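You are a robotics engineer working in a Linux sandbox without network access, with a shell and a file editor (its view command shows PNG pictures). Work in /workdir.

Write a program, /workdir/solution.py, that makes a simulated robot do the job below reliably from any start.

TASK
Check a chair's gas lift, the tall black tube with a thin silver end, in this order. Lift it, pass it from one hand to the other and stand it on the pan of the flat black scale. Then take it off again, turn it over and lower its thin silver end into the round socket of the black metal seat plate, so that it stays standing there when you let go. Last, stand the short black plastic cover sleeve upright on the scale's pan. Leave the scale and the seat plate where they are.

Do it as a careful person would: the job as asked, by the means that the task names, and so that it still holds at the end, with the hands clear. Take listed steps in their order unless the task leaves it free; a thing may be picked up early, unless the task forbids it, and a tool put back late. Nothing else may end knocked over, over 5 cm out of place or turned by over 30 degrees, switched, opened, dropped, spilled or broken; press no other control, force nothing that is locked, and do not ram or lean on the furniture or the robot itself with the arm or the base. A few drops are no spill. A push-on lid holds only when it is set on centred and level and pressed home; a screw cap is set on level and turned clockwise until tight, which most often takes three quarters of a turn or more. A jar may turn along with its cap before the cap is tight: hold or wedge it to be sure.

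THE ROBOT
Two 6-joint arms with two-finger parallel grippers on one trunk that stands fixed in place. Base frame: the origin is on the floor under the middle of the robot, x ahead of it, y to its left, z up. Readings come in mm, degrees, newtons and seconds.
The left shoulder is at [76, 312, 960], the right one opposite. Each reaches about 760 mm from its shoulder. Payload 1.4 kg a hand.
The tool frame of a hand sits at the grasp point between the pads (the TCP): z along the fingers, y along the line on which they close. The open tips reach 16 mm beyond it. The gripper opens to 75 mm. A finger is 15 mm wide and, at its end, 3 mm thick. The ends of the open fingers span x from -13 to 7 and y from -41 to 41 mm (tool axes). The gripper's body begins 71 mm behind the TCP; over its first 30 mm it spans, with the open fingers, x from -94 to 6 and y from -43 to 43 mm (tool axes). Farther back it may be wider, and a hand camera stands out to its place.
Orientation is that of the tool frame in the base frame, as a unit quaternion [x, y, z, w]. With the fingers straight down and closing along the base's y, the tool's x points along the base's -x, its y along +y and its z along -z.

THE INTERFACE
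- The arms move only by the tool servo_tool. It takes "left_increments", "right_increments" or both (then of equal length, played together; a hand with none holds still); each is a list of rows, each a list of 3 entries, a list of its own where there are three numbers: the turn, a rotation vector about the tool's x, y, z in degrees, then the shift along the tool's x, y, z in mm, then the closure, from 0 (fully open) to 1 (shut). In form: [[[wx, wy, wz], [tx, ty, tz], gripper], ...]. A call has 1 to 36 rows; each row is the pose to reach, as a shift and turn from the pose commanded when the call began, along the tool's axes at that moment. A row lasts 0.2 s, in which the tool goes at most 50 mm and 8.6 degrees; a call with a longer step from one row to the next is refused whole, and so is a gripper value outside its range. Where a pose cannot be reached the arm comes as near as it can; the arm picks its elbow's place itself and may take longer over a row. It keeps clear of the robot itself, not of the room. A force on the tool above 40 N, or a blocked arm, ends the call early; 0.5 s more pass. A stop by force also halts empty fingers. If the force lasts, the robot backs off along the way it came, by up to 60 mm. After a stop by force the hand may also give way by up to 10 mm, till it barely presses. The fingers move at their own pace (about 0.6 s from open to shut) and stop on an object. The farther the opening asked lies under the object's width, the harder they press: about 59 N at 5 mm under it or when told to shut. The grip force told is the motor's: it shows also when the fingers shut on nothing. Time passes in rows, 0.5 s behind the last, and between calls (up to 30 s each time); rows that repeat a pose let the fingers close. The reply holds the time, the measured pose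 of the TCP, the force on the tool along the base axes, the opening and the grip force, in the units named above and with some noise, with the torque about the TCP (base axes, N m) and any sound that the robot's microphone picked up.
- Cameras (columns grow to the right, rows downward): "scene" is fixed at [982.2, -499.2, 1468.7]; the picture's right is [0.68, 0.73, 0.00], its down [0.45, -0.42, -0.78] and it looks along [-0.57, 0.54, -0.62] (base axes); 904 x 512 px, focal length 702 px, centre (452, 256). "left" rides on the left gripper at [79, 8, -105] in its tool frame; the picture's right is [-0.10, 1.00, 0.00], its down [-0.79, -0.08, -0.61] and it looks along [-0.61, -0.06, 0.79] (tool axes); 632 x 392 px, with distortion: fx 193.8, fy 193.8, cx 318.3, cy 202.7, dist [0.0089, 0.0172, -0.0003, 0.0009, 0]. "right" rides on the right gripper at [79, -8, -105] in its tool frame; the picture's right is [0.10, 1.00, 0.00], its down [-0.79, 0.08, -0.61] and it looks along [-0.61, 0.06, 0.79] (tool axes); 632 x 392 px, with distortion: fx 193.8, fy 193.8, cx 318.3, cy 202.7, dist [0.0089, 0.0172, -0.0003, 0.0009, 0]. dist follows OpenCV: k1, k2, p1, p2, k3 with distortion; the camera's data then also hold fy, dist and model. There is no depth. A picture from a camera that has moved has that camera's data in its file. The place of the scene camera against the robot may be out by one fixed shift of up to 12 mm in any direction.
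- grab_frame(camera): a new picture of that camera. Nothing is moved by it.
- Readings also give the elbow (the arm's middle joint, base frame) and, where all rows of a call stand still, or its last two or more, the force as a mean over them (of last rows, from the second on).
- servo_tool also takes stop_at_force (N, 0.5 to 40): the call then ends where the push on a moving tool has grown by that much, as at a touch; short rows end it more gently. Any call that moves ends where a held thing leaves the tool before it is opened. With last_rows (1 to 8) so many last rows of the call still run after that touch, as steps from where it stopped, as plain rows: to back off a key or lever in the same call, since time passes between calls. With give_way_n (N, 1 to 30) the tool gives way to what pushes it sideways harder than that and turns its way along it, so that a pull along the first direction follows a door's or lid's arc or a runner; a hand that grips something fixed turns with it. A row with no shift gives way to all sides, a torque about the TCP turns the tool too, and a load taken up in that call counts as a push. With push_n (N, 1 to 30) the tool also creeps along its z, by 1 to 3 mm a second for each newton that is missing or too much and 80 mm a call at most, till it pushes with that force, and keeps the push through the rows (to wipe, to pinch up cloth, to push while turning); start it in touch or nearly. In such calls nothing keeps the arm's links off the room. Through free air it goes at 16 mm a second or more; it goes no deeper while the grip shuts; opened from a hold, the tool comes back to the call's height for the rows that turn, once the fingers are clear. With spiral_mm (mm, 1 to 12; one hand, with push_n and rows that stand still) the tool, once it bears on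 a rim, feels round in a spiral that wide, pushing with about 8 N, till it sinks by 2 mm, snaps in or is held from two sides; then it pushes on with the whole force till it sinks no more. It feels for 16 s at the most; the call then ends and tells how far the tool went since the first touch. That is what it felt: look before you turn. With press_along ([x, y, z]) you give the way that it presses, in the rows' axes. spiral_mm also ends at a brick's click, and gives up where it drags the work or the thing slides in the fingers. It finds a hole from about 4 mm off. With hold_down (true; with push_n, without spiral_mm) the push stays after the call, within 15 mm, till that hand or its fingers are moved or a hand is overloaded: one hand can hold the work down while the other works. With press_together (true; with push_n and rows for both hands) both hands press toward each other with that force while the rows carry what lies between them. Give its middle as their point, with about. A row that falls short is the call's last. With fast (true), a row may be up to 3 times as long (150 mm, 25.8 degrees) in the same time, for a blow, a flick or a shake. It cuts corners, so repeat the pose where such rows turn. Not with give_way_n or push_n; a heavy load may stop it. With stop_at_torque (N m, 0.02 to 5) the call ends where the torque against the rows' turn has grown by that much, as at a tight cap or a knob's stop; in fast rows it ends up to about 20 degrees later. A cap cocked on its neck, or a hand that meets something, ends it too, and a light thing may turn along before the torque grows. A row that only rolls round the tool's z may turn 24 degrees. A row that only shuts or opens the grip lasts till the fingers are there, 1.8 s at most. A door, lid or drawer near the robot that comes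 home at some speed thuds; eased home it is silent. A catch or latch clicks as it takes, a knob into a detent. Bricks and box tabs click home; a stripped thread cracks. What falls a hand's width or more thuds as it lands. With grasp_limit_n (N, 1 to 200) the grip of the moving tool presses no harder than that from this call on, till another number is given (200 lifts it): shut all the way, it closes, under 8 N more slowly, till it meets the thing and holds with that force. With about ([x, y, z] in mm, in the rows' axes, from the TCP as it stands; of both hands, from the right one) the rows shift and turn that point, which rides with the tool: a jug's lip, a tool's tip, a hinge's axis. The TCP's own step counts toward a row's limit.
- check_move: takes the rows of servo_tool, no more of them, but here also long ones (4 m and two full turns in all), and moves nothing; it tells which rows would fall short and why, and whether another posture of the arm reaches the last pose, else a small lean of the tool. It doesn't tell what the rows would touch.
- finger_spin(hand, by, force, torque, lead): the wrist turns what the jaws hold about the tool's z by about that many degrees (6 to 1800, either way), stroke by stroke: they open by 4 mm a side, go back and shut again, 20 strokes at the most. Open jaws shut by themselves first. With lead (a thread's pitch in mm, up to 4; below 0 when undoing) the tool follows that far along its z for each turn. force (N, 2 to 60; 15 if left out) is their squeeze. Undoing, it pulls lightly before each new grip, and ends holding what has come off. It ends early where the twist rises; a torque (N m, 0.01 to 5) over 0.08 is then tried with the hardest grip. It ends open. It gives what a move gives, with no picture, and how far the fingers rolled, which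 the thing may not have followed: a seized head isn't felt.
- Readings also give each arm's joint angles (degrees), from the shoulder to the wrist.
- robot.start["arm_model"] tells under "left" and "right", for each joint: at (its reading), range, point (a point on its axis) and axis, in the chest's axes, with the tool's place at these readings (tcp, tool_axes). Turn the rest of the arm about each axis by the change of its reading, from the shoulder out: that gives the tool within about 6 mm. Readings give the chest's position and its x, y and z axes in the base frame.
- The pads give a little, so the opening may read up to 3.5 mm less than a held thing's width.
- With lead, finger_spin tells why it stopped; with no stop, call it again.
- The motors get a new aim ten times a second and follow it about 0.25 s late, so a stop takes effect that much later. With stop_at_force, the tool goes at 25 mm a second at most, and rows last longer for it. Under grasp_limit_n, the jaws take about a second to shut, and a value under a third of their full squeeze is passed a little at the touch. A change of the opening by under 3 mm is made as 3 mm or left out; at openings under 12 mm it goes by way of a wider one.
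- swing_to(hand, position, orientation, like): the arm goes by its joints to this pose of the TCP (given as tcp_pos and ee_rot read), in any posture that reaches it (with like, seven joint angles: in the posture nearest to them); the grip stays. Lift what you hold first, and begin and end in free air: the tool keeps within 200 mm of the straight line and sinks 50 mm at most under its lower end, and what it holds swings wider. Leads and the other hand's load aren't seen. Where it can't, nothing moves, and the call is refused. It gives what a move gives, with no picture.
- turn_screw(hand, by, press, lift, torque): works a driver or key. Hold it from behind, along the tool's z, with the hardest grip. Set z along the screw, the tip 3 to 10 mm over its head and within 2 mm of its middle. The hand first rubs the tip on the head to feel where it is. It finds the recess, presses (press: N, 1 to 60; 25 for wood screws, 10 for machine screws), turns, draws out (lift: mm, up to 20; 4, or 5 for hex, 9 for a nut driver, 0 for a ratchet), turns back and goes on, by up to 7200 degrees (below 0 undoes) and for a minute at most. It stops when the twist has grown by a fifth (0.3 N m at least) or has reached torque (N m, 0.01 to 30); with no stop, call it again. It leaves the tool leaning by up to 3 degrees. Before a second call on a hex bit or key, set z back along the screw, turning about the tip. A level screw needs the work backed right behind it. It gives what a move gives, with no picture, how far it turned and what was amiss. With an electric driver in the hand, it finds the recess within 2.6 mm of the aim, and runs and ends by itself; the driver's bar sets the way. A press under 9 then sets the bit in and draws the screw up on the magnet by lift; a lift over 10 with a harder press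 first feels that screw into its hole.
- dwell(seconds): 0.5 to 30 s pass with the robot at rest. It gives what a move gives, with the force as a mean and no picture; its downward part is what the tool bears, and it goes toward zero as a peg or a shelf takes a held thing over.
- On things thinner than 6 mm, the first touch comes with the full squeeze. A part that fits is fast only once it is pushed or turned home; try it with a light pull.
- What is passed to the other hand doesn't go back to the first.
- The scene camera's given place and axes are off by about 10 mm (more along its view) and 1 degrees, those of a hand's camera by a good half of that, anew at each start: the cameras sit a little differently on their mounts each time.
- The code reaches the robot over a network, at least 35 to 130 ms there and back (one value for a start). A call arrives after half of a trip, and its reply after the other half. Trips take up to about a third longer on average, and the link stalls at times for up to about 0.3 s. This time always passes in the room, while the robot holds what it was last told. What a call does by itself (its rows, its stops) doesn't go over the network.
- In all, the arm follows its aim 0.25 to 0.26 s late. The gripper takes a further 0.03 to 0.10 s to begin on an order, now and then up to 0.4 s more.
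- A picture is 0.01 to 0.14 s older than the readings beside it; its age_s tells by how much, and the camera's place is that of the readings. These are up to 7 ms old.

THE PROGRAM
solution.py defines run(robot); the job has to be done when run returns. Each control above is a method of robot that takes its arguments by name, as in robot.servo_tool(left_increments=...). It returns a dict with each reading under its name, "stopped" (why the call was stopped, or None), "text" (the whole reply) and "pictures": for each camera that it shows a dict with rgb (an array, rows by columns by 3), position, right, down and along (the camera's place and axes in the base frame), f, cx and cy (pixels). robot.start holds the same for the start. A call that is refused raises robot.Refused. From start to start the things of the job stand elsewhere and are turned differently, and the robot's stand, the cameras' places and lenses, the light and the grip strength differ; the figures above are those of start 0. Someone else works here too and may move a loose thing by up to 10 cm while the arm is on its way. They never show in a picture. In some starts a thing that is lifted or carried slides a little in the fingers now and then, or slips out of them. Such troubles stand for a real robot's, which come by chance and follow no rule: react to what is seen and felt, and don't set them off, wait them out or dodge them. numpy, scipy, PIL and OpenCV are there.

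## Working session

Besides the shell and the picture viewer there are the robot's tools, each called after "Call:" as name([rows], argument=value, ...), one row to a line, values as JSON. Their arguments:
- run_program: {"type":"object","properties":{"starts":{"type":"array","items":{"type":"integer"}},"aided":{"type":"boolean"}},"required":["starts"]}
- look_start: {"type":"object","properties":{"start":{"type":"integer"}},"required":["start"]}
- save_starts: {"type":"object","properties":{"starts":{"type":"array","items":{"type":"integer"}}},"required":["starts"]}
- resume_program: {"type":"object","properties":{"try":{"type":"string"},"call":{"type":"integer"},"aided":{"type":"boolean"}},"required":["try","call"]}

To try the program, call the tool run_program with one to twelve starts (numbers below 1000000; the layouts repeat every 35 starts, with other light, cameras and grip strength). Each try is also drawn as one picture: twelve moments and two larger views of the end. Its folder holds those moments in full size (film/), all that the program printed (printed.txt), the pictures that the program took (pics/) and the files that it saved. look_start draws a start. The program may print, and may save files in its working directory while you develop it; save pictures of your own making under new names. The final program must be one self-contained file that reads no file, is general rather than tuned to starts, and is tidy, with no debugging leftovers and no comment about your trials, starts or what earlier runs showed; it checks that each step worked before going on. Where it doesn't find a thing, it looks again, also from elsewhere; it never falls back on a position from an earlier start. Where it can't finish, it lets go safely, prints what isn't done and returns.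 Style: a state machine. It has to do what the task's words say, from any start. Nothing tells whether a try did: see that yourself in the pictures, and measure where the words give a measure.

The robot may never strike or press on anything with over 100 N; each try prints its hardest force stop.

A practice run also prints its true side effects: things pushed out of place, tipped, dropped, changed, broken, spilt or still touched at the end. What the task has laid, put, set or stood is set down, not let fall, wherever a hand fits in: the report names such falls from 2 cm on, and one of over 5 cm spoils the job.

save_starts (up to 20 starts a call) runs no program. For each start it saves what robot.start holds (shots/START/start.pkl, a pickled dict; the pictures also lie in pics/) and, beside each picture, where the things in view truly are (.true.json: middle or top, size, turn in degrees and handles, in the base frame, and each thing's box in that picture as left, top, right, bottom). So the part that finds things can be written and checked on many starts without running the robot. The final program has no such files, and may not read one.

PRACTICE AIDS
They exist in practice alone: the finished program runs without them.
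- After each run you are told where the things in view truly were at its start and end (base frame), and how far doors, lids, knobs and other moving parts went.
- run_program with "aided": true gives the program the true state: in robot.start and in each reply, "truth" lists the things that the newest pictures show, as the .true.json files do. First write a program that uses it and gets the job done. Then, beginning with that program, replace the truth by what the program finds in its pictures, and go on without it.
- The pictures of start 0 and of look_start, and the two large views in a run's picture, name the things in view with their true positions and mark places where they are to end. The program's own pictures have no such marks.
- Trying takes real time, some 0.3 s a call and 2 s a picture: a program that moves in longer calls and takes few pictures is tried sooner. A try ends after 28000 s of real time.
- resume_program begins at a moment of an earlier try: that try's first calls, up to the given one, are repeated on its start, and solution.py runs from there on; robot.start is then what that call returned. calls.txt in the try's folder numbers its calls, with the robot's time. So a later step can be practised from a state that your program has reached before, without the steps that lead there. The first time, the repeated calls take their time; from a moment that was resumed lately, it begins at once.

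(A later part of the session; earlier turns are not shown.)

```bash
cd /workdir; cat src/a_geom.py src/b_shapes.py src/c_vision.py
```

```text
import re
from contextlib import suppress

import cv2
import numpy as np
from scipy.spatial.transform import Rotation

UP = np.array([0.0, 0.0, 1.0])


# ---------------------------------------------------------------- geometry

def unit(v):
    v = np.asarray(v, float)
    return v / np.maximum(np.linalg.norm(v, axis=-1, keepdims=True), 1e-12)


def rot(vec):
    """Rotation matrix of a rotation vector in degrees."""
    return cv2.Rodrigues(np.radians(np.asarray(vec, float)).reshape(3, 1))[0]


def rotvec(R):
    """Rotation vector, in degrees, of a rotation matrix."""
    return np.degrees(Rotation.from_matrix(R).as_rotvec())


def turn_about(axis, angle):
    """Rotation matrices about a base axis (0, 1, 2) for an array of angles in degrees."""
    a = np.radians(np.asarray(angle, float))
    i, j = (axis + 1) % 3, (axis + 2) % 3
    R = np.zeros(a.shape + (3, 3))
    R[..., axis, axis] = 1
    R[..., i, i] = R[..., j, j] = np.cos(a)
    R[..., j, i] = np.sin(a)
    R[..., i, j] = -np.sin(a)
    return R


def align(a, b):
    """The smallest rotation that takes direction a to direction b."""
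    a, b = unit(a), unit(b)
    c = np.cross(a, b)
    return rot(unit(c) * np.degrees(np.arctan2(np.linalg.norm(c), a @ b)))


def angle_between(a, b):
    return float(np.degrees(np.arccos(np.clip(unit(a) @ unit(b), -1, 1))))


def pose(R=None, p=None):
    T = np.eye(4)
    if R is not None:
        T[:3, :3] = R
    if p is not None:
        T[:3, 3] = p
    return T


def inverse(T):
    return pose(T[:3, :3].T, -T[:3, :3].T @ T[:3, 3])


def apply(T, points):
    return np.asarray(points, float) @ T[:3, :3].T + T[:3, 3]


def shifted(T, by):
    return pose(T[:3, :3], T[:3, 3] + by)


def turned(T, R, about):
    """T turned by R (base axes) about a point."""
    return pose(R @ T[:3, :3], about + R @ (T[:3, 3] - about))


def blend(A, B, s):
    R = A[:3, :3] @ rot(s * rotvec(A[:3, :3].T @ B[:3, :3]))
    return pose(R, A[:3, 3] + s * (B[:3, 3] - A[:3, 3]))


def gap_between(A, B):
    """Distance and angle between two poses."""
    return np.linalg.norm(A[:3, 3] - B[:3, 3]), np.linalg.norm(rotvec(A[:3, :3].T @ B[:3, :3]))


LEVEL = np.array([[0.0, 0, 1], [0, 1, 0], [-1, 0, 0]])


def tool_axes(heading, dip, roll=0.0):
    """Tool axes with the fingers toward a heading and dipped; at roll 0 the camera hangs below."""
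    return turn_about(2, heading) @ turn_about(1, dip) @ turn_about(0, roll) @ LEVEL


class Kinematics:
    """Closed-form kinematics of one arm.

    A posture is [yaw, shoulder, elbow, wrist pitch, wrist yaw, roll] in degrees; at zero the
    upper arm stands upright and the forearm and the fingers point ahead."""

    JOINTS = [0, 1, 3, 4, 5, 6]
    ZERO = np.array([0.0, 0, 90, 0, 90, 0])
    LEAST_BEND = 12.0

    def __init__(self, model, chest):
        at, points, axes, ranges = (np.array(model[k], float)[self.JOINTS]
                                    for k in ("at", "point", "axis", "range"))
        T, P, A = np.eye(4), [], []
        for i in range(6):
            P.append(apply(T, points[i]))
            A.append(T[:3, :3] @ axes[i])
            T = T @ turned(np.eye(4), rot(unit(axes[i]) * (self.ZERO[i] - at[i])), points[i])
        tcp = apply(T, model["tcp"])
        self.sign = np.sign([A[0][2], A[1][1], A[2][1], A[3][1], A[4][2], A[5][0]])
        self.low, self.high = np.sort((ranges - self.ZERO[:, None]) * self.sign[:, None], axis=1).T
        self.foot = np.array([P[0][0], P[0][1], P[1][2]]) + chest
        self.out = P[1][0] - P[0][0]
        self.upper = P[2][2] - P[1][2]
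        fore = P[3] - P[2]
        self.fore = np.hypot(fore[0], fore[2])
        self.crank = np.degrees(np.arctan2(fore[2], fore[0]))
        self.wrist = P[4][0] - P[3][0]
        self.hand = np.array([P[5][2] - tcp[2], 0, tcp[0] - P[4][0]])

    def posture(self, readings):
        return (np.array(readings, float)[self.JOINTS] - self.ZERO) * self.sign

    def chain(self, q):
        """Shoulder, elbow, wrist pitch and wrist yaw points, the wrist link's axes, the tool pose."""
        q = np.asarray(q, float)
        yaw = turn_about(2, q[..., 0])
        shoulder = self.foot + yaw[..., 0] * self.out
        elbow = shoulder + (yaw @ turn_about(1, q[..., 1]))[..., 2] * self.upper
        pitch = elbow + (yaw @ turn_about(1, q[..., 1] + q[..., 2] - self.crank))[..., 0] * self.fore
        link = yaw @ turn_about(1, q[..., 1:4].sum(-1))
        centre = pitch + link[..., 0] * self.wrist
        T = np.zeros(q.shape[:-1] + (4, 4))
        T[..., :3, :3] = link @ turn_about(2, q[..., 4]) @ turn_about(0, q[..., 5]) @ LEVEL
        T[..., :3, 3] = centre + T[..., :3, :3] @ self.hand
        T[..., 3, 3] = 1
        return shoulder, elbow, pitch, centre, link, T

    def forward(self, q):
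        return self.chain(q)[-1]

    def solve(self, T):
        """Elbow-up postures for tool poses, and by how many mm each pose is out of reach.

        A straight elbow is hard to hold, so it keeps a least bend."""
        R = T[..., :3, :3]
        centre = T[..., :3, 3] - R @ self.hand - self.foot
        yaw = np.degrees(np.arctan2(centre[..., 1], centre[..., 0]))
        M = turn_about(2, -yaw) @ R @ LEVEL.T
        dip = np.arctan2(-M[..., 2, 0], M[..., 0, 0])
        side = np.degrees(np.arcsin(np.clip(M[..., 1, 0], -1, 1)))
        roll = np.degrees(np.arctan2(-M[..., 1, 2], M[..., 1, 1]))
        r = np.hypot(centre[..., 0], centre[..., 1]) - self.out - self.wrist * np.cos(dip)
        h = centre[..., 2] + self.wrist * np.sin(dip)
        d = np.hypot(r, h)
        cosine = (d * d - self.upper ** 2 - self.fore ** 2) / (2 * self.upper * self.fore)
        bend = np.arccos(np.clip(cosine, -1, np.cos(np.radians(self.LEAST_BEND))))
        across, along = self.fore * np.sin(bend), self.upper + self.fore * np.cos(bend)
        shoulder = np.degrees(np.arctan2(r, h) - np.arctan2(across, along))
        elbow = np.degrees(bend) - 90 + self.crank
        q = np.stack([yaw, shoulder, elbow, np.degrees(dip) - shoulder - elbow, side, roll], -1)
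        return q, np.maximum(d - np.hypot(across, along), 0)

    def bend(self, q):
        return q[..., 2] + 90 - self.crank

    def slack(self, q):
        """Degrees left to the nearest joint limit."""
        return np.minimum(q - self.low, self.high - q).min(-1)


# ---------------------------------------------------------------- the parts (mm, origin under their middle)

TABLE = 715.0


def rounded_box(width, length, corner, centre=(0, 0), step=2.0):
    """Points round a rounded rectangle and their outward normals, in the plane z = 0."""
    points, normals = [], []
    half = np.array([width, length]) / 2 - corner
    for k, sign in enumerate(((1, 1), (-1, 1), (-1, -1), (1, -1))):
        a = np.radians(90 * k + np.arange(0.5, max(int(corner * 1.6 / step), 1)) * 90 / max(int(corner * 1.6 / step), 1))
        arc = np.c_[np.cos(a), np.sin(a)]
        n = np.array([-np.sin(k * np.pi / 2), np.cos(k * np.pi / 2)])
        count = max(int(2 * half[k % 2] / step), 1)
        run = (np.arange(0.5, count) * 2 * half[k % 2] / count)[:, None] * [-n[1], n[0]]
        points += [half * sign + corner * arc, half * sign + corner * n + run]
        normals += [arc, np.tile(n, (count, 1))]
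    points, normals = np.concatenate(points) + centre, np.concatenate(normals)
    return np.c_[points, 0 * points[:, 0]], np.c_[normals, 0 * points[:, 0]]


def slab_outline(rim, bottom, top, eye):
    """The silhouette of an upright prism: its lower edge where it faces the eye, else its upper."""
    points, normals = rim
    facing = ((eye - points) * normals).sum(1) > 0
    return points + np.where(facing, bottom, top)[:, None] * UP, np.cross(UP, normals), normals


def lathe_outline(profile, eye, step=2.0):
    """The silhouette of a body turned about z, from its (radius, height) corners bottom up."""
    profile = np.array(profile, float)
    runs = np.diff(profile, axis=0)
    faces = np.r_[[[0, -1]], unit(runs)[:, ::-1] * [1, -1], [[0, 1]]]
    toward, away = np.arctan2(eye[1], eye[0]), np.hypot(eye[0], eye[1])
    parts = []
    for (r, z), below, above in zip(profile, faces, faces[1:]):
        if below[0] * above[1] - below[1] * above[0] > 0.3:
            a = toward + np.arange(0, 2 * np.pi, step / r)
            radial = np.c_[np.cos(a), np.sin(a), 0 * a]
            sight = np.c_[away * np.cos(a - toward) - r, 0 * a + eye[2] - z]
            on = radial[(sight @ below) * (sight @ above) < 0]
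            mean = unit(below + above)
            parts.append((r * on + z * UP, np.cross(UP, on), mean[0] * on + mean[1] * UP))
    for start, run, face in zip(profile, runs, faces[1:]):
        cosine = (start[0] - face[1] * (eye[2] - start[1]) / max(face[0], 1e-6)) / away
        if abs(cosine) < 1 and run[1] > 2 * step:
            line = start + np.arange(step / 2, run[1], step)[:, None] / run[1] * run
            for a in toward + np.arccos(cosine) * np.array([-1, 1]):
                radial = np.array([np.cos(a), np.sin(a), 0])
                parts.append((line[:, :1] * radial + line[:, 1:] * UP,
                              np.tile(unit(run[0] * radial + run[1] * UP), (len(line), 1)), np.tile(radial, (len(line), 1))))
    return joined(parts)


def joined(parts):
    return tuple(np.concatenate(column) for column in zip(*parts))


def unhidden(outline, eye, capsules):
    """The outline without the points that have one of the capsules in front of or behind them."""
    far = eye + 2 * (outline[0] - eye)
    keep = (segment_distance(eye, far[:, None], capsules[:, :3], capsules[:, 3:6]) > capsules[:, 6]).all(1)
    return tuple(column[keep] for column in outline)


def only(outline, keep):
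    return tuple(column[keep] for column in outline)


def grid_of(xs, ys, zs):
    return np.stack(np.meshgrid(xs, ys, zs), -1).reshape(-1, 3).astype(float)


class Shape:
    """A body's outline for a given eye, capsules round its bulk, and points on its black faces.

    An outline is three arrays: points, tangents, and directions toward the brighter side."""

    capsules = np.zeros((0, 7))
    black = np.zeros((0, 3))
    slab = None
    BALANCE = 0.0
    either_way = False

    def rough_outline(self, eye):
        return self.outline(eye)


class Lift(Shape):
    name = "gas lift"
    LENGTH, TUBE, RADIUS, ROD = 290.0, 191.0, 24.8, 14.0
    WEIGHT, BALANCE, SQUEEZE = 9.3, 118.0, 200
    capsules = np.array([[0, 0, 18, 0, 0, 176, 26], [0, 0, 205, 0, 0, 280, 15.0]])
    black = grid_of([0], [0], np.arange(20, 170, 10))

    def outline(self, eye):
        tube = lathe_outline([(21.8, 0), (self.RADIUS, 30), (self.RADIUS, self.TUBE)], eye)
        return unhidden(tube, eye, np.array([[0, 0, 200, 0, 0, 280, 17.0]]))


class Rod(Shape):
    """The lift's thin end mirrors the room, so its edges may be lighter or darker."""

    either_way = True

    def outline(self, eye):
        rod = lathe_outline([(Lift.ROD, Lift.TUBE + 8), (Lift.ROD, Lift.LENGTH)], eye)
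        return unhidden(only(rod, rod[0][:, 2] > Lift.TUBE + 8.5), eye, Lift.capsules[:1])


class Cover(Shape):
    name = "cover sleeve"
    RADIUS, WALL, LENGTH = 33.3, 62.0, 77.0
    WEIGHT, BALANCE, SQUEEZE = 0.6, 35.0, 14
    capsules = np.array([[0, 0, 26, 0, 0, 51, 39.0]])
    black = grid_of([-12, 12], [-12, 12], [20, 38, 56])

    def outline(self, eye):
        return lathe_outline([(self.RADIUS, 0), (self.RADIUS, self.WALL), (27.8, self.LENGTH)], eye)


class Scale(Shape):
    name = "scale"
    HEIGHT, PAN, PAN_SIZE = 18.0, np.array([0, 18.0, 18.0]), np.array([146.0, 140.0])
    RIM = rounded_box(170, 220, 22)
    slab = np.array([85.0, 110.0, HEIGHT])
    DISPLAY = rounded_box(60, 24, 0.5, (0, -86.2))
    black = grid_of([-65, -22, 22, 65], [-55, -10, 35, 75], [18])

    def rough_outline(self, eye):
        return slab_outline(self.RIM, 0, self.HEIGHT, eye)

    def outline(self, eye):
        rim = slab_outline(self.RIM, 0, self.HEIGHT - 1, eye)
        display = slab_outline((self.DISPLAY[0], -self.DISPLAY[1]), self.HEIGHT, self.HEIGHT, eye)
        return joined([only(rim, (unit(eye - rim[0]) * rim[2]).sum(1) < -0.08), display])


class Plate(Shape):
    name = "seat plate"
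    SOCKET, RIM_HEIGHT, FLOOR_HEIGHT = np.array([0, -45.0, 0]), 62.0, 31.0
    RIM = rounded_box(184, 264, 20)
    slab = np.array([92.0, 132.0, 3.0])
    HANDLE, BORE = rounded_box(62, 32, 5, (201, -45)), rounded_box(28.02, 28.02, 14, SOCKET[:2])
    SLOTS = [rounded_box(9, 22, 0.5, (x, y)) for x in (-68, 68) for y in (-110, 110)]
    capsules = np.array([[0, 52, 38, 0, 52, 45, 35], [0, -45, 35, 0, -45, 45, 27],
                         [-18, -65, 14, -18, 65, 14, 22], [18, -65, 14, 18, 65, 14, 22],
                         [35, -45, 16, 170, -45, 30, 8], [178, -52, 33, 225, -52, 37, 11], [178, -38, 33, 225, -38, 37, 11.0]])
    black = grid_of([-75, -55, 55, 75], [-85, -15, 40, 85], [2])

    def rough_outline(self, eye):
        return slab_outline(self.RIM, 0, 2.5, eye)

    def outline(self, eye):
        slots = [slab_outline((points, -normals), 0, 2.5, eye) for points, normals in self.SLOTS]
        return joined([unhidden(joined([self.rough_outline(eye)] + slots), eye, self.capsules),
                       unhidden(slab_outline(self.HANDLE, 30, 39, eye), eye, self.capsules[[0, 1, 4]]),
                       unhidden(slab_outline(self.BORE, self.RIM_HEIGHT, self.RIM_HEIGHT, eye), eye, self.capsules[:1])])


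class Chest(Shape):
    """The robot's own cross beam, in the base frame: it pins the scene camera to the robot."""

    LOW, HIGH = np.array([-79, -432.9, 794.3]), np.array([162.5, 432.9, 858.0])

    def outline(self, eye):
        size, middle = self.HIGH - self.LOW, (self.HIGH + self.LOW) / 2
        return slab_outline(rounded_box(size[0], size[1], 1, middle[:2], step=8), self.LOW[2], self.HIGH[2], eye)


class Fingers(Shape):
    """The fingers as the hand's own camera sees them, in the tool frame."""

    INNER = np.array([[5, 0, 14.2], [-4.5, 0, 14.3], [-16.8, 0, 0.7], [-43.2, 0, -40]])
    OUTER = np.array([[6.3, 2.7, 14.2], [8.3, 6.4, -15.6], [10.3, 16.3, -45]])
    BULK = np.r_[INNER, OUTER, [[7, 0, 16], [-62, 0, -68], [12, 22, -55], [12, 24, -72], [12, 0, -72], [-50, 24, -72]]]
    BODY = grid_of([-94, 12], [-48, 48], [-104, -62])
    either_way = True

    def __init__(self, gap):
        self.gap = gap

    def sides(self, points):
        return [(points + [0, self.gap / 2, 0]) * [1, side, 1] for side in (-1, 1)]

    def outline(self, eye):
        parts = []
        for line, side in zip(self.sides(self.INNER) + self.sides(self.OUTER), (1.0, -1.0, -1.0, 1.0)):
            for a, b in zip(line, line[1:]):
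                s = np.arange(0.5, np.linalg.norm(b - a), 1.3)[:, None]
                parts.append((a + s * unit(b - a), np.tile(unit(b - a), (len(s), 1)), np.tile([0, side, 0], (len(s), 1))))
        return joined(parts)


# ---------------------------------------------------------------- fitting outlines to pictures

EDGE_BIAS = np.array([0.5, 0.15, 0.15])
< truncated lines 373-383 >
... parent, shape
        self.reset(mean, np.zeros((6, 0)) if root is None else root)

    def reset(self, mean, root):
        self.mean, self.root = mean, root
        self.z, self.covariance = np.zeros(root.shape[1]), np.eye(root.shape[1])

    def commit(self, drift):
        """Make the fitted pose the prior, with its doubt and a drift (a root) on top."""
        variances, ways = np.linalg.eigh(self.root @ self.covariance @ self.root.T + drift @ drift.T)
        keep = variances > 1e-8
        self.reset(self.local(), ways[:, keep] * np.sqrt(variances[keep]))

    def measured(self, point, height, sigma):
        """Take in that a point which rides on this node is at some height."""
        h = self.motion(point[None])[0, 2]
        gain = self.covariance @ h / (h @ self.covariance @ h + sigma ** 2)
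        self.z, self.covariance = self.z + gain * (height - point[2]), self.covariance - np.outer(gain, h @ self.covariance)

    def local(self):
        d = self.root @ self.z
        return pose(rot(d[3:]) @ self.mean[:3, :3], self.mean[:3, 3] + d[:3])

    def world(self):
        return self.local() if self.parent is None else self.parent.world() @ self.local()

    def rides_on(self, other):
        return self is other or (self.parent is not None and self.parent.rides_on(other))

    def motion(self, points):
        """How points that ride on this node move with each of its unknowns."""
        axes = np.eye(3) if self.parent is None else self.parent.world()[:3, :3]
        shift, turn = axes @ self.root[:3], np.radians(axes @ self.root[3:])
        arm = points - self.world()[:3, 3]
        return shift + np.cross(turn.T[None], arm[:, None]).transpose(0, 2, 1)


def spread(*sigmas, about=(0, 0, 0)):
    """A prior's root from the sigmas of x, y, z and of three turns about a point; zero locks one."""
    root = np.diag(np.array(sigmas, float))
    root[:3, 3:] = np.cross(about, np.radians(root[3:, 3:]).T).T
    return root[:, np.array(sigmas) > 0]


def segment_distance(a, b, c, d):
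    """Distances between segments ab and cd (broadcast)."""
    u, v, w = b - a, d - c, a - c
    uu, vv = np.maximum((u * u).sum(-1), 1e-9), np.maximum((v * v).sum(-1), 1e-9)
    uv, uw, vw = (u * v).sum(-1), (u * w).sum(-1), (v * w).sum(-1)
    s = np.clip((uv * vw - vv * uw) / np.maximum(uu * vv - uv * uv, 1e-6), 0, 1)
    t = np.clip((uv * s + vw) / vv, 0, 1)
    s = np.clip((uv * t - uw) / uu, 0, 1)
    return np.linalg.norm(w + s[..., None] * u - t[..., None] * v, axis=-1)


def moved_capsules(T, capsules):
    """Capsules are rows of two end points and a radius."""
    return np.c_[apply(T, capsules[:, :3]), apply(T, capsules[:, 3:6]), capsules[:, 6]]


class View:
    """One picture, the node of its camera and what is known to stand in the way."""

    BINS = 24

    def __init__(self, picture, node, blockers=None):
        self.node, self.rgb = node, np.asarray(picture["rgb"])[..., :3]
        self.blockers = np.zeros((0, 7)) if blockers is None else blockers
        self.focal = np.array([picture["f"], picture.get("fy", picture["f"])], float)
        self.centre = np.array([picture["cx"], picture["cy"]], float) - 0.5
        self.dist = np.array(picture.get("dist", np.zeros(5)), float)
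        grey = self.rgb.astype(np.float32) @ np.float32([0.5, 0.4, 0.1])
        self.grey, self.light = cv2.GaussianBlur(grey, (0, 0), 0.6), cv2.GaussianBlur(grey ** 2, (0, 0), 0.6)
        self.size, self.dark = np.array(self.grey.shape[::-1]), 0.55 * np.percentile(self.grey, 70)
        self.clear = np.zeros(self.grey.shape, np.uint8)
        self.clear[3:-3, 3:-3] = 1
        self.maps = {}

    def eye(self):
        return self.node.world()[:3, 3]

    def pixels(self, local):
        """Pixels of points given in the camera's axes."""
        xy = np.clip(local[..., :2] / np.maximum(local[..., 2:], 1e-3), -4, 4)
        if self.dist.any():
            k1, k2, p1, p2, k3 = self.dist
            x, y = xy[..., 0], xy[..., 1]
            r = x * x + y * y
            xy = np.stack([x * k + 2 * p1 * x * y + p2 * (r + 2 * x * x),
                           y * k + 2 * p2 * x * y + p1 * (r + 2 * y * y)], -1)
        return np.where(local[..., 2:] > 5, xy * self.focal + self.centre, -1e4)

    def project(self, points):
        return self.pixels(apply(inverse(self.node.world()), points))

    def index(self, uv):
        ij = np.clip(np.rint(uv), 0, self.size - 1).astype(np.intp)
        return ij[..., 1], ij[..., 0]

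    def frames(self, points):
        return self.clear[self.index(self.project(points))] > 0

    def sees(self, points, blockers=None):
        """Which points lie in the picture with nothing known in front of them."""
        seen = self.frames(points)
        caps = self.blockers if blockers is None else np.r_[self.blockers, blockers]
        if len(caps) and seen.any():
            d = segment_distance(self.eye(), points[seen][:, None], caps[:, :3], caps[:, 3:6])
            seen[seen] = (d > caps[:, 6]).all(1)
        return seen

    def normals(self, points, tangents, outward):
        """Pixels of outline points and the outline's outward normals in the picture."""
        uv = self.project(points)
        t = unit(self.project(points + 0.2 * tangents) - uv)
        n = np.stack([t[..., 1], -t[..., 0]], -1)
        return uv, n * np.sign((n * (self.project(points + 0.2 * outward) - uv)).sum(-1, keepdims=True))

    def bins(self, normals):
        return np.rint(np.arctan2(normals[..., 1], normals[..., 0]) / (2 * np.pi) * self.BINS).astype(int) % self.BINS

    def edge_map(self, reach):
        """For each direction, how near each pixel is to an edge that gets brighter that way."""
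        if reach not in self.maps:
            level = np.log(cv2.GaussianBlur(self.grey, (0, 0), 0.7) + 25)
            gx, gy = (cv2.Sobel(level, cv2.CV_32F, *d) / 8 for d in ((1, 0), (0, 1)))
            size = np.hypot(gx, gy) + 1e-6
            strength = size ** 2 / (size ** 2 + 0.07 ** 2)
            disc = cv2.getStructuringElement(cv2.MORPH_ELLIPSE, (2 * reach - 1,) * 2)
            layers = []
            for a in np.arange(self.BINS) * 2 * np.pi / self.BINS:
                match = np.exp(14 * ((gx * np.float32(np.cos(a)) + gy * np.float32(np.sin(a))) / size - 1))
                layer = cv2.dilate(cv2.GaussianBlur(strength * match, (0, 0), 0.8), disc)
                layers.append((cv2.GaussianBlur(layer, (0, 0), 0.6 * reach) * 255).astype(np.uint8) * self.clear)
            self.maps[reach] = np.array(layers)
        return self.maps[reach]

    def find_edges(self, uv, n, reach, either=False):
        """Offsets along the normals to the likeliest edge within reach, and how clear each is."""
        steps = np.arange(-reach - 1, reach + 1.1, 0.5)
        line = uv[:, None] + steps[:, None] * n[:, None]
        side = np.stack([-n[:, 1], n[:, 0]], -1)[:, None]
        profile = sum(cv2.remap(self.light, (line + k * side).astype(np.float32), None, cv2.INTER_LINEAR,
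                                borderMode=cv2.BORDER_REPLICATE) for k in (-1, 0, 1)) / 3
        slope = profile[:, 2:] - profile[:, :-2]
        slope = np.abs(slope) if either else slope
        contrast = 0.6 * slope / (profile[:, 1:-1] + 1500)
        mid = slope[:, 1:-1]
        peak = (mid >= slope[:, :-2]) & (mid > slope[:, 2:]) & (mid > 0)
        clarity = contrast[:, 1:-1] ** 2 / (contrast[:, 1:-1] ** 2 + 0.07 ** 2) * peak
        best = (clarity * np.exp(-0.4 * (steps[2:-2] / reach) ** 2)).argmax(1)
        i = np.arange(len(uv))
        a, b, c = slope[i, best], slope[i, best + 1], slope[i, best + 2]
        fine = np.clip(0.5 * (a - c) / np.minimum(a - 2 * b + c, -1e-6), -0.5, 0.5)
        return steps[2:-2][best] + 0.5 * fine, clarity[i, best]


class Sighting:
    """The outline of one body in one view."""

    def __init__(self, view, body, others=()):
        self.view, self.body, self.others = view, body, others

    def trace(self):
        """Work out which outline points should show, about two pixels apart."""
        view, T = self.view, self.body.world()
        local, tangents, outward = self.body.shape.outline(apply(inverse(T), view.eye()))
        points, tangents = apply(T, local), tangents @ T[:3, :3].T
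        uv, n = view.normals(points, tangents, outward @ T[:3, :3].T)
        if isinstance(self.body.shape, Fingers):
            keep = np.ones(len(uv), bool)
        else:
            keep = view.sees(points, np.concatenate(
                [np.zeros((0, 7))] + [moved_capsules(o.world(), o.shape.capsules) for o in self.others]))
        cells = (np.floor(uv / 2.5) @ [1, 4096]) * 8 + view.bins(n) // 4
        keep &= np.isin(np.arange(len(uv)), np.unique(cells, return_index=True)[1])
        self.local, self.uv, self.n = local[keep], uv[keep], n[keep]
        return len(self.local)

    def measure(self, reach):
        self.edge, self.clarity = np.zeros((0, 2)), np.zeros(0)
        if self.trace():
            offset, self.clarity = self.view.find_edges(self.uv, self.n, reach, self.body.shape.either_way)
            self.edge = self.uv + offset[:, None] * self.n

    def flow(self, nodes):
        """Pixels of the outline points and how they move with the unknowns of the nodes."""
        points = apply(self.body.world(), self.local)
        uv = self.view.project(points[None] + 0.1 * np.eye(4, 3, -1)[:, None])
        slope = (uv[1:] - uv[0]).transpose(1, 2, 0) / 0.1
        parts = [(int(self.body.rides_on(k)) - int(self.view.node.rides_on(k))) for k in nodes]
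        return uv[0], np.concatenate([sign * slope @ k.motion(points) if sign else np.zeros((len(points), 2, len(k.z)))
                                      for sign, k in zip(parts, nodes)], 2)

    def support(self):
        """How many outline points lie on an edge, how many should show, and how many are lost in the dark."""
        self.measure(2)
        hits = np.minimum(self.clarity * 2, 1) * np.exp(-0.5 * ((self.edge - self.uv) ** 2).sum(1) / 0.8 ** 2)
        sides = [self.view.grey[self.view.index(self.uv + step * self.n)] for step in (-3, 3)]
        return hits.sum(), len(hits), (1 - hits) @ (np.maximum(*sides) < self.view.dark)


def support(sightings):
    return np.sum([s.support() for s in sightings], axis=0)


def advance(nodes, step):
    for node in nodes:
        node.z, step = node.z + step[:len(node.z)], step[len(node.z):]


def refine(sightings, nodes, reaches=(5, 3, 2, 2)):
    """Pull the nodes onto the edges; each is left with the covariance of its unknowns.

    A whole outline may look swollen or shifted by a part of a pixel, and that is allowed for."""
    for reach in reaches:
        for s in sightings:
            s.measure(reach)
        for _ in range(3):
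            z = np.concatenate([k.z for k in nodes])
            H, g = np.eye(len(z)), -z
            for s in sightings:
                if len(s.local):
                    uv, flow = s.flow(nodes)
                    J, miss = np.einsum("ni,nik->nk", s.n, flow), ((s.edge - uv) * s.n).sum(1)
                    w = s.clarity / (1 + (miss / (0.35 * reach)) ** 2) ** 2 / (0.35 * reach) ** 2
                    bias = EDGE_BIAS * np.c_[np.ones(len(w)), s.n]
                    both = np.c_[J, miss].T * w
                    sums = both @ np.c_[J, miss] - both @ bias @ np.linalg.solve((bias.T * w) @ bias + np.eye(3), (both @ bias).T)
                    H, g = H + sums[:-1, :-1], g + sums[:-1, -1]
            advance(nodes, np.linalg.solve(H, g))
    covariance, ends = np.linalg.inv(H), np.cumsum([len(k.z) for k in nodes])
    for node, end in zip(nodes, ends):
        node.covariance = covariance[end - len(node.z):end, end - len(node.z):end]


def search(sightings, nodes, rounds=((4, 1.0), (4, 0.45), (2, 0.25), (2, 0.1)), tries=2500):
    """Look through the nodes' priors for where the outlines lie best on edges."""
    random = np.random.default_rng(0)
    for reach, width in rounds:
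        live = [s for s in sightings if s.trace()]
        if not live:
            return
        z = np.concatenate([k.z for k in nodes])
        steps = random.normal(size=(tries, len(z))) * width * random.uniform(0.3, 1.3, (tries, 1))
        steps[0] = 0
        score = -0.5 * ((z + steps) ** 2).sum(1)
        for s in live:
            stride = len(s.local) // 90 + 1
            uv, flow = (a[::stride] for a in s.flow(nodes))
            rows, cols = s.view.index(uv + (flow @ steps.T).transpose(2, 0, 1))
            score += s.view.edge_map(reach)[s.view.bins(s.n[::stride]), rows, cols].sum(1) * stride / 255
        advance(nodes, steps[score.argmax()])


def blackness(view, body):
    """The share of a body's black faces that is clearly darker than the table round it."""
    T = body.world()
    points = apply(T, body.shape.black)
    points = points[view.sees(points)]
    ring = turn_about(2, np.arange(0, 360, 10))[:, :, 0] * np.tile([120, 200], 18)[:, None] + [T[0, 3], T[1, 3], TABLE]
    ring = ring[view.sees(ring)]
    if len(points) == 0 or len(ring) == 0:
        return 0.0
    table = np.percentile(view.grey[view.index(view.project(ring))], 65)
    return float(np.mean(view.grey[view.index(view.project(points))] < 0.7 * table))


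def scan(view, shape, rests, area, ground, count=8, step=8.0, tile=128.0):
    """The places where the shape's outline best meets edges.

    rests are the poses to try at each spot; ground gives the spots' heights, nan where there is no room."""
    to_camera, edges, found = inverse(view.node.world()), view.edge_map(4), []
    offsets = grid_of(*[np.arange(-tile / 2, tile / 2, step)] * 2, [0])
    for centre in grid_of(np.arange(area[0], area[1], tile) + tile / 2, np.arange(area[2], area[3], tile) + tile / 2, [TABLE]):
        rise = ground(centre + offsets) - TABLE
        spots = (offsets + rise[:, None] * UP)[np.isfinite(rise)]
        if len(spots) == 0 or not view.sees(centre + 1.5 * offsets[::7] + 20 * UP).any():
            continue
        for rest in rests:
            T = shifted(rest, centre)
            outline = shape.rough_outline(apply(inverse(T), view.eye()))
            points, tangents, outward = only(outline, np.linspace(0, len(outline[0]) - 1, 40).astype(int))
            points = apply(T, points)
            bins = view.bins(view.normals(points, tangents @ T[:3, :3].T, outward @ T[:3, :3].T)[1])
            local = apply(to_camera, points).astype(np.float32) + (spots @ to_camera[:3, :3].T).astype(np.float32)[:, None]
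            rows, cols = view.index(view.pixels(local))
            score = edges[bins, rows, cols].sum(1) / np.maximum(view.clear[rows, cols].sum(1), 28)
            found.append((score.max(), shifted(T, spots[score.argmax()])))
    best = []
    for _, T in sorted(found, key=lambda f: -f[0]):
        if all(d > 30 or a > 20 for d, a in (gap_between(T, B) for B in best)):
            best.append(T)
        if len(best) == count:
            break
    return best
```

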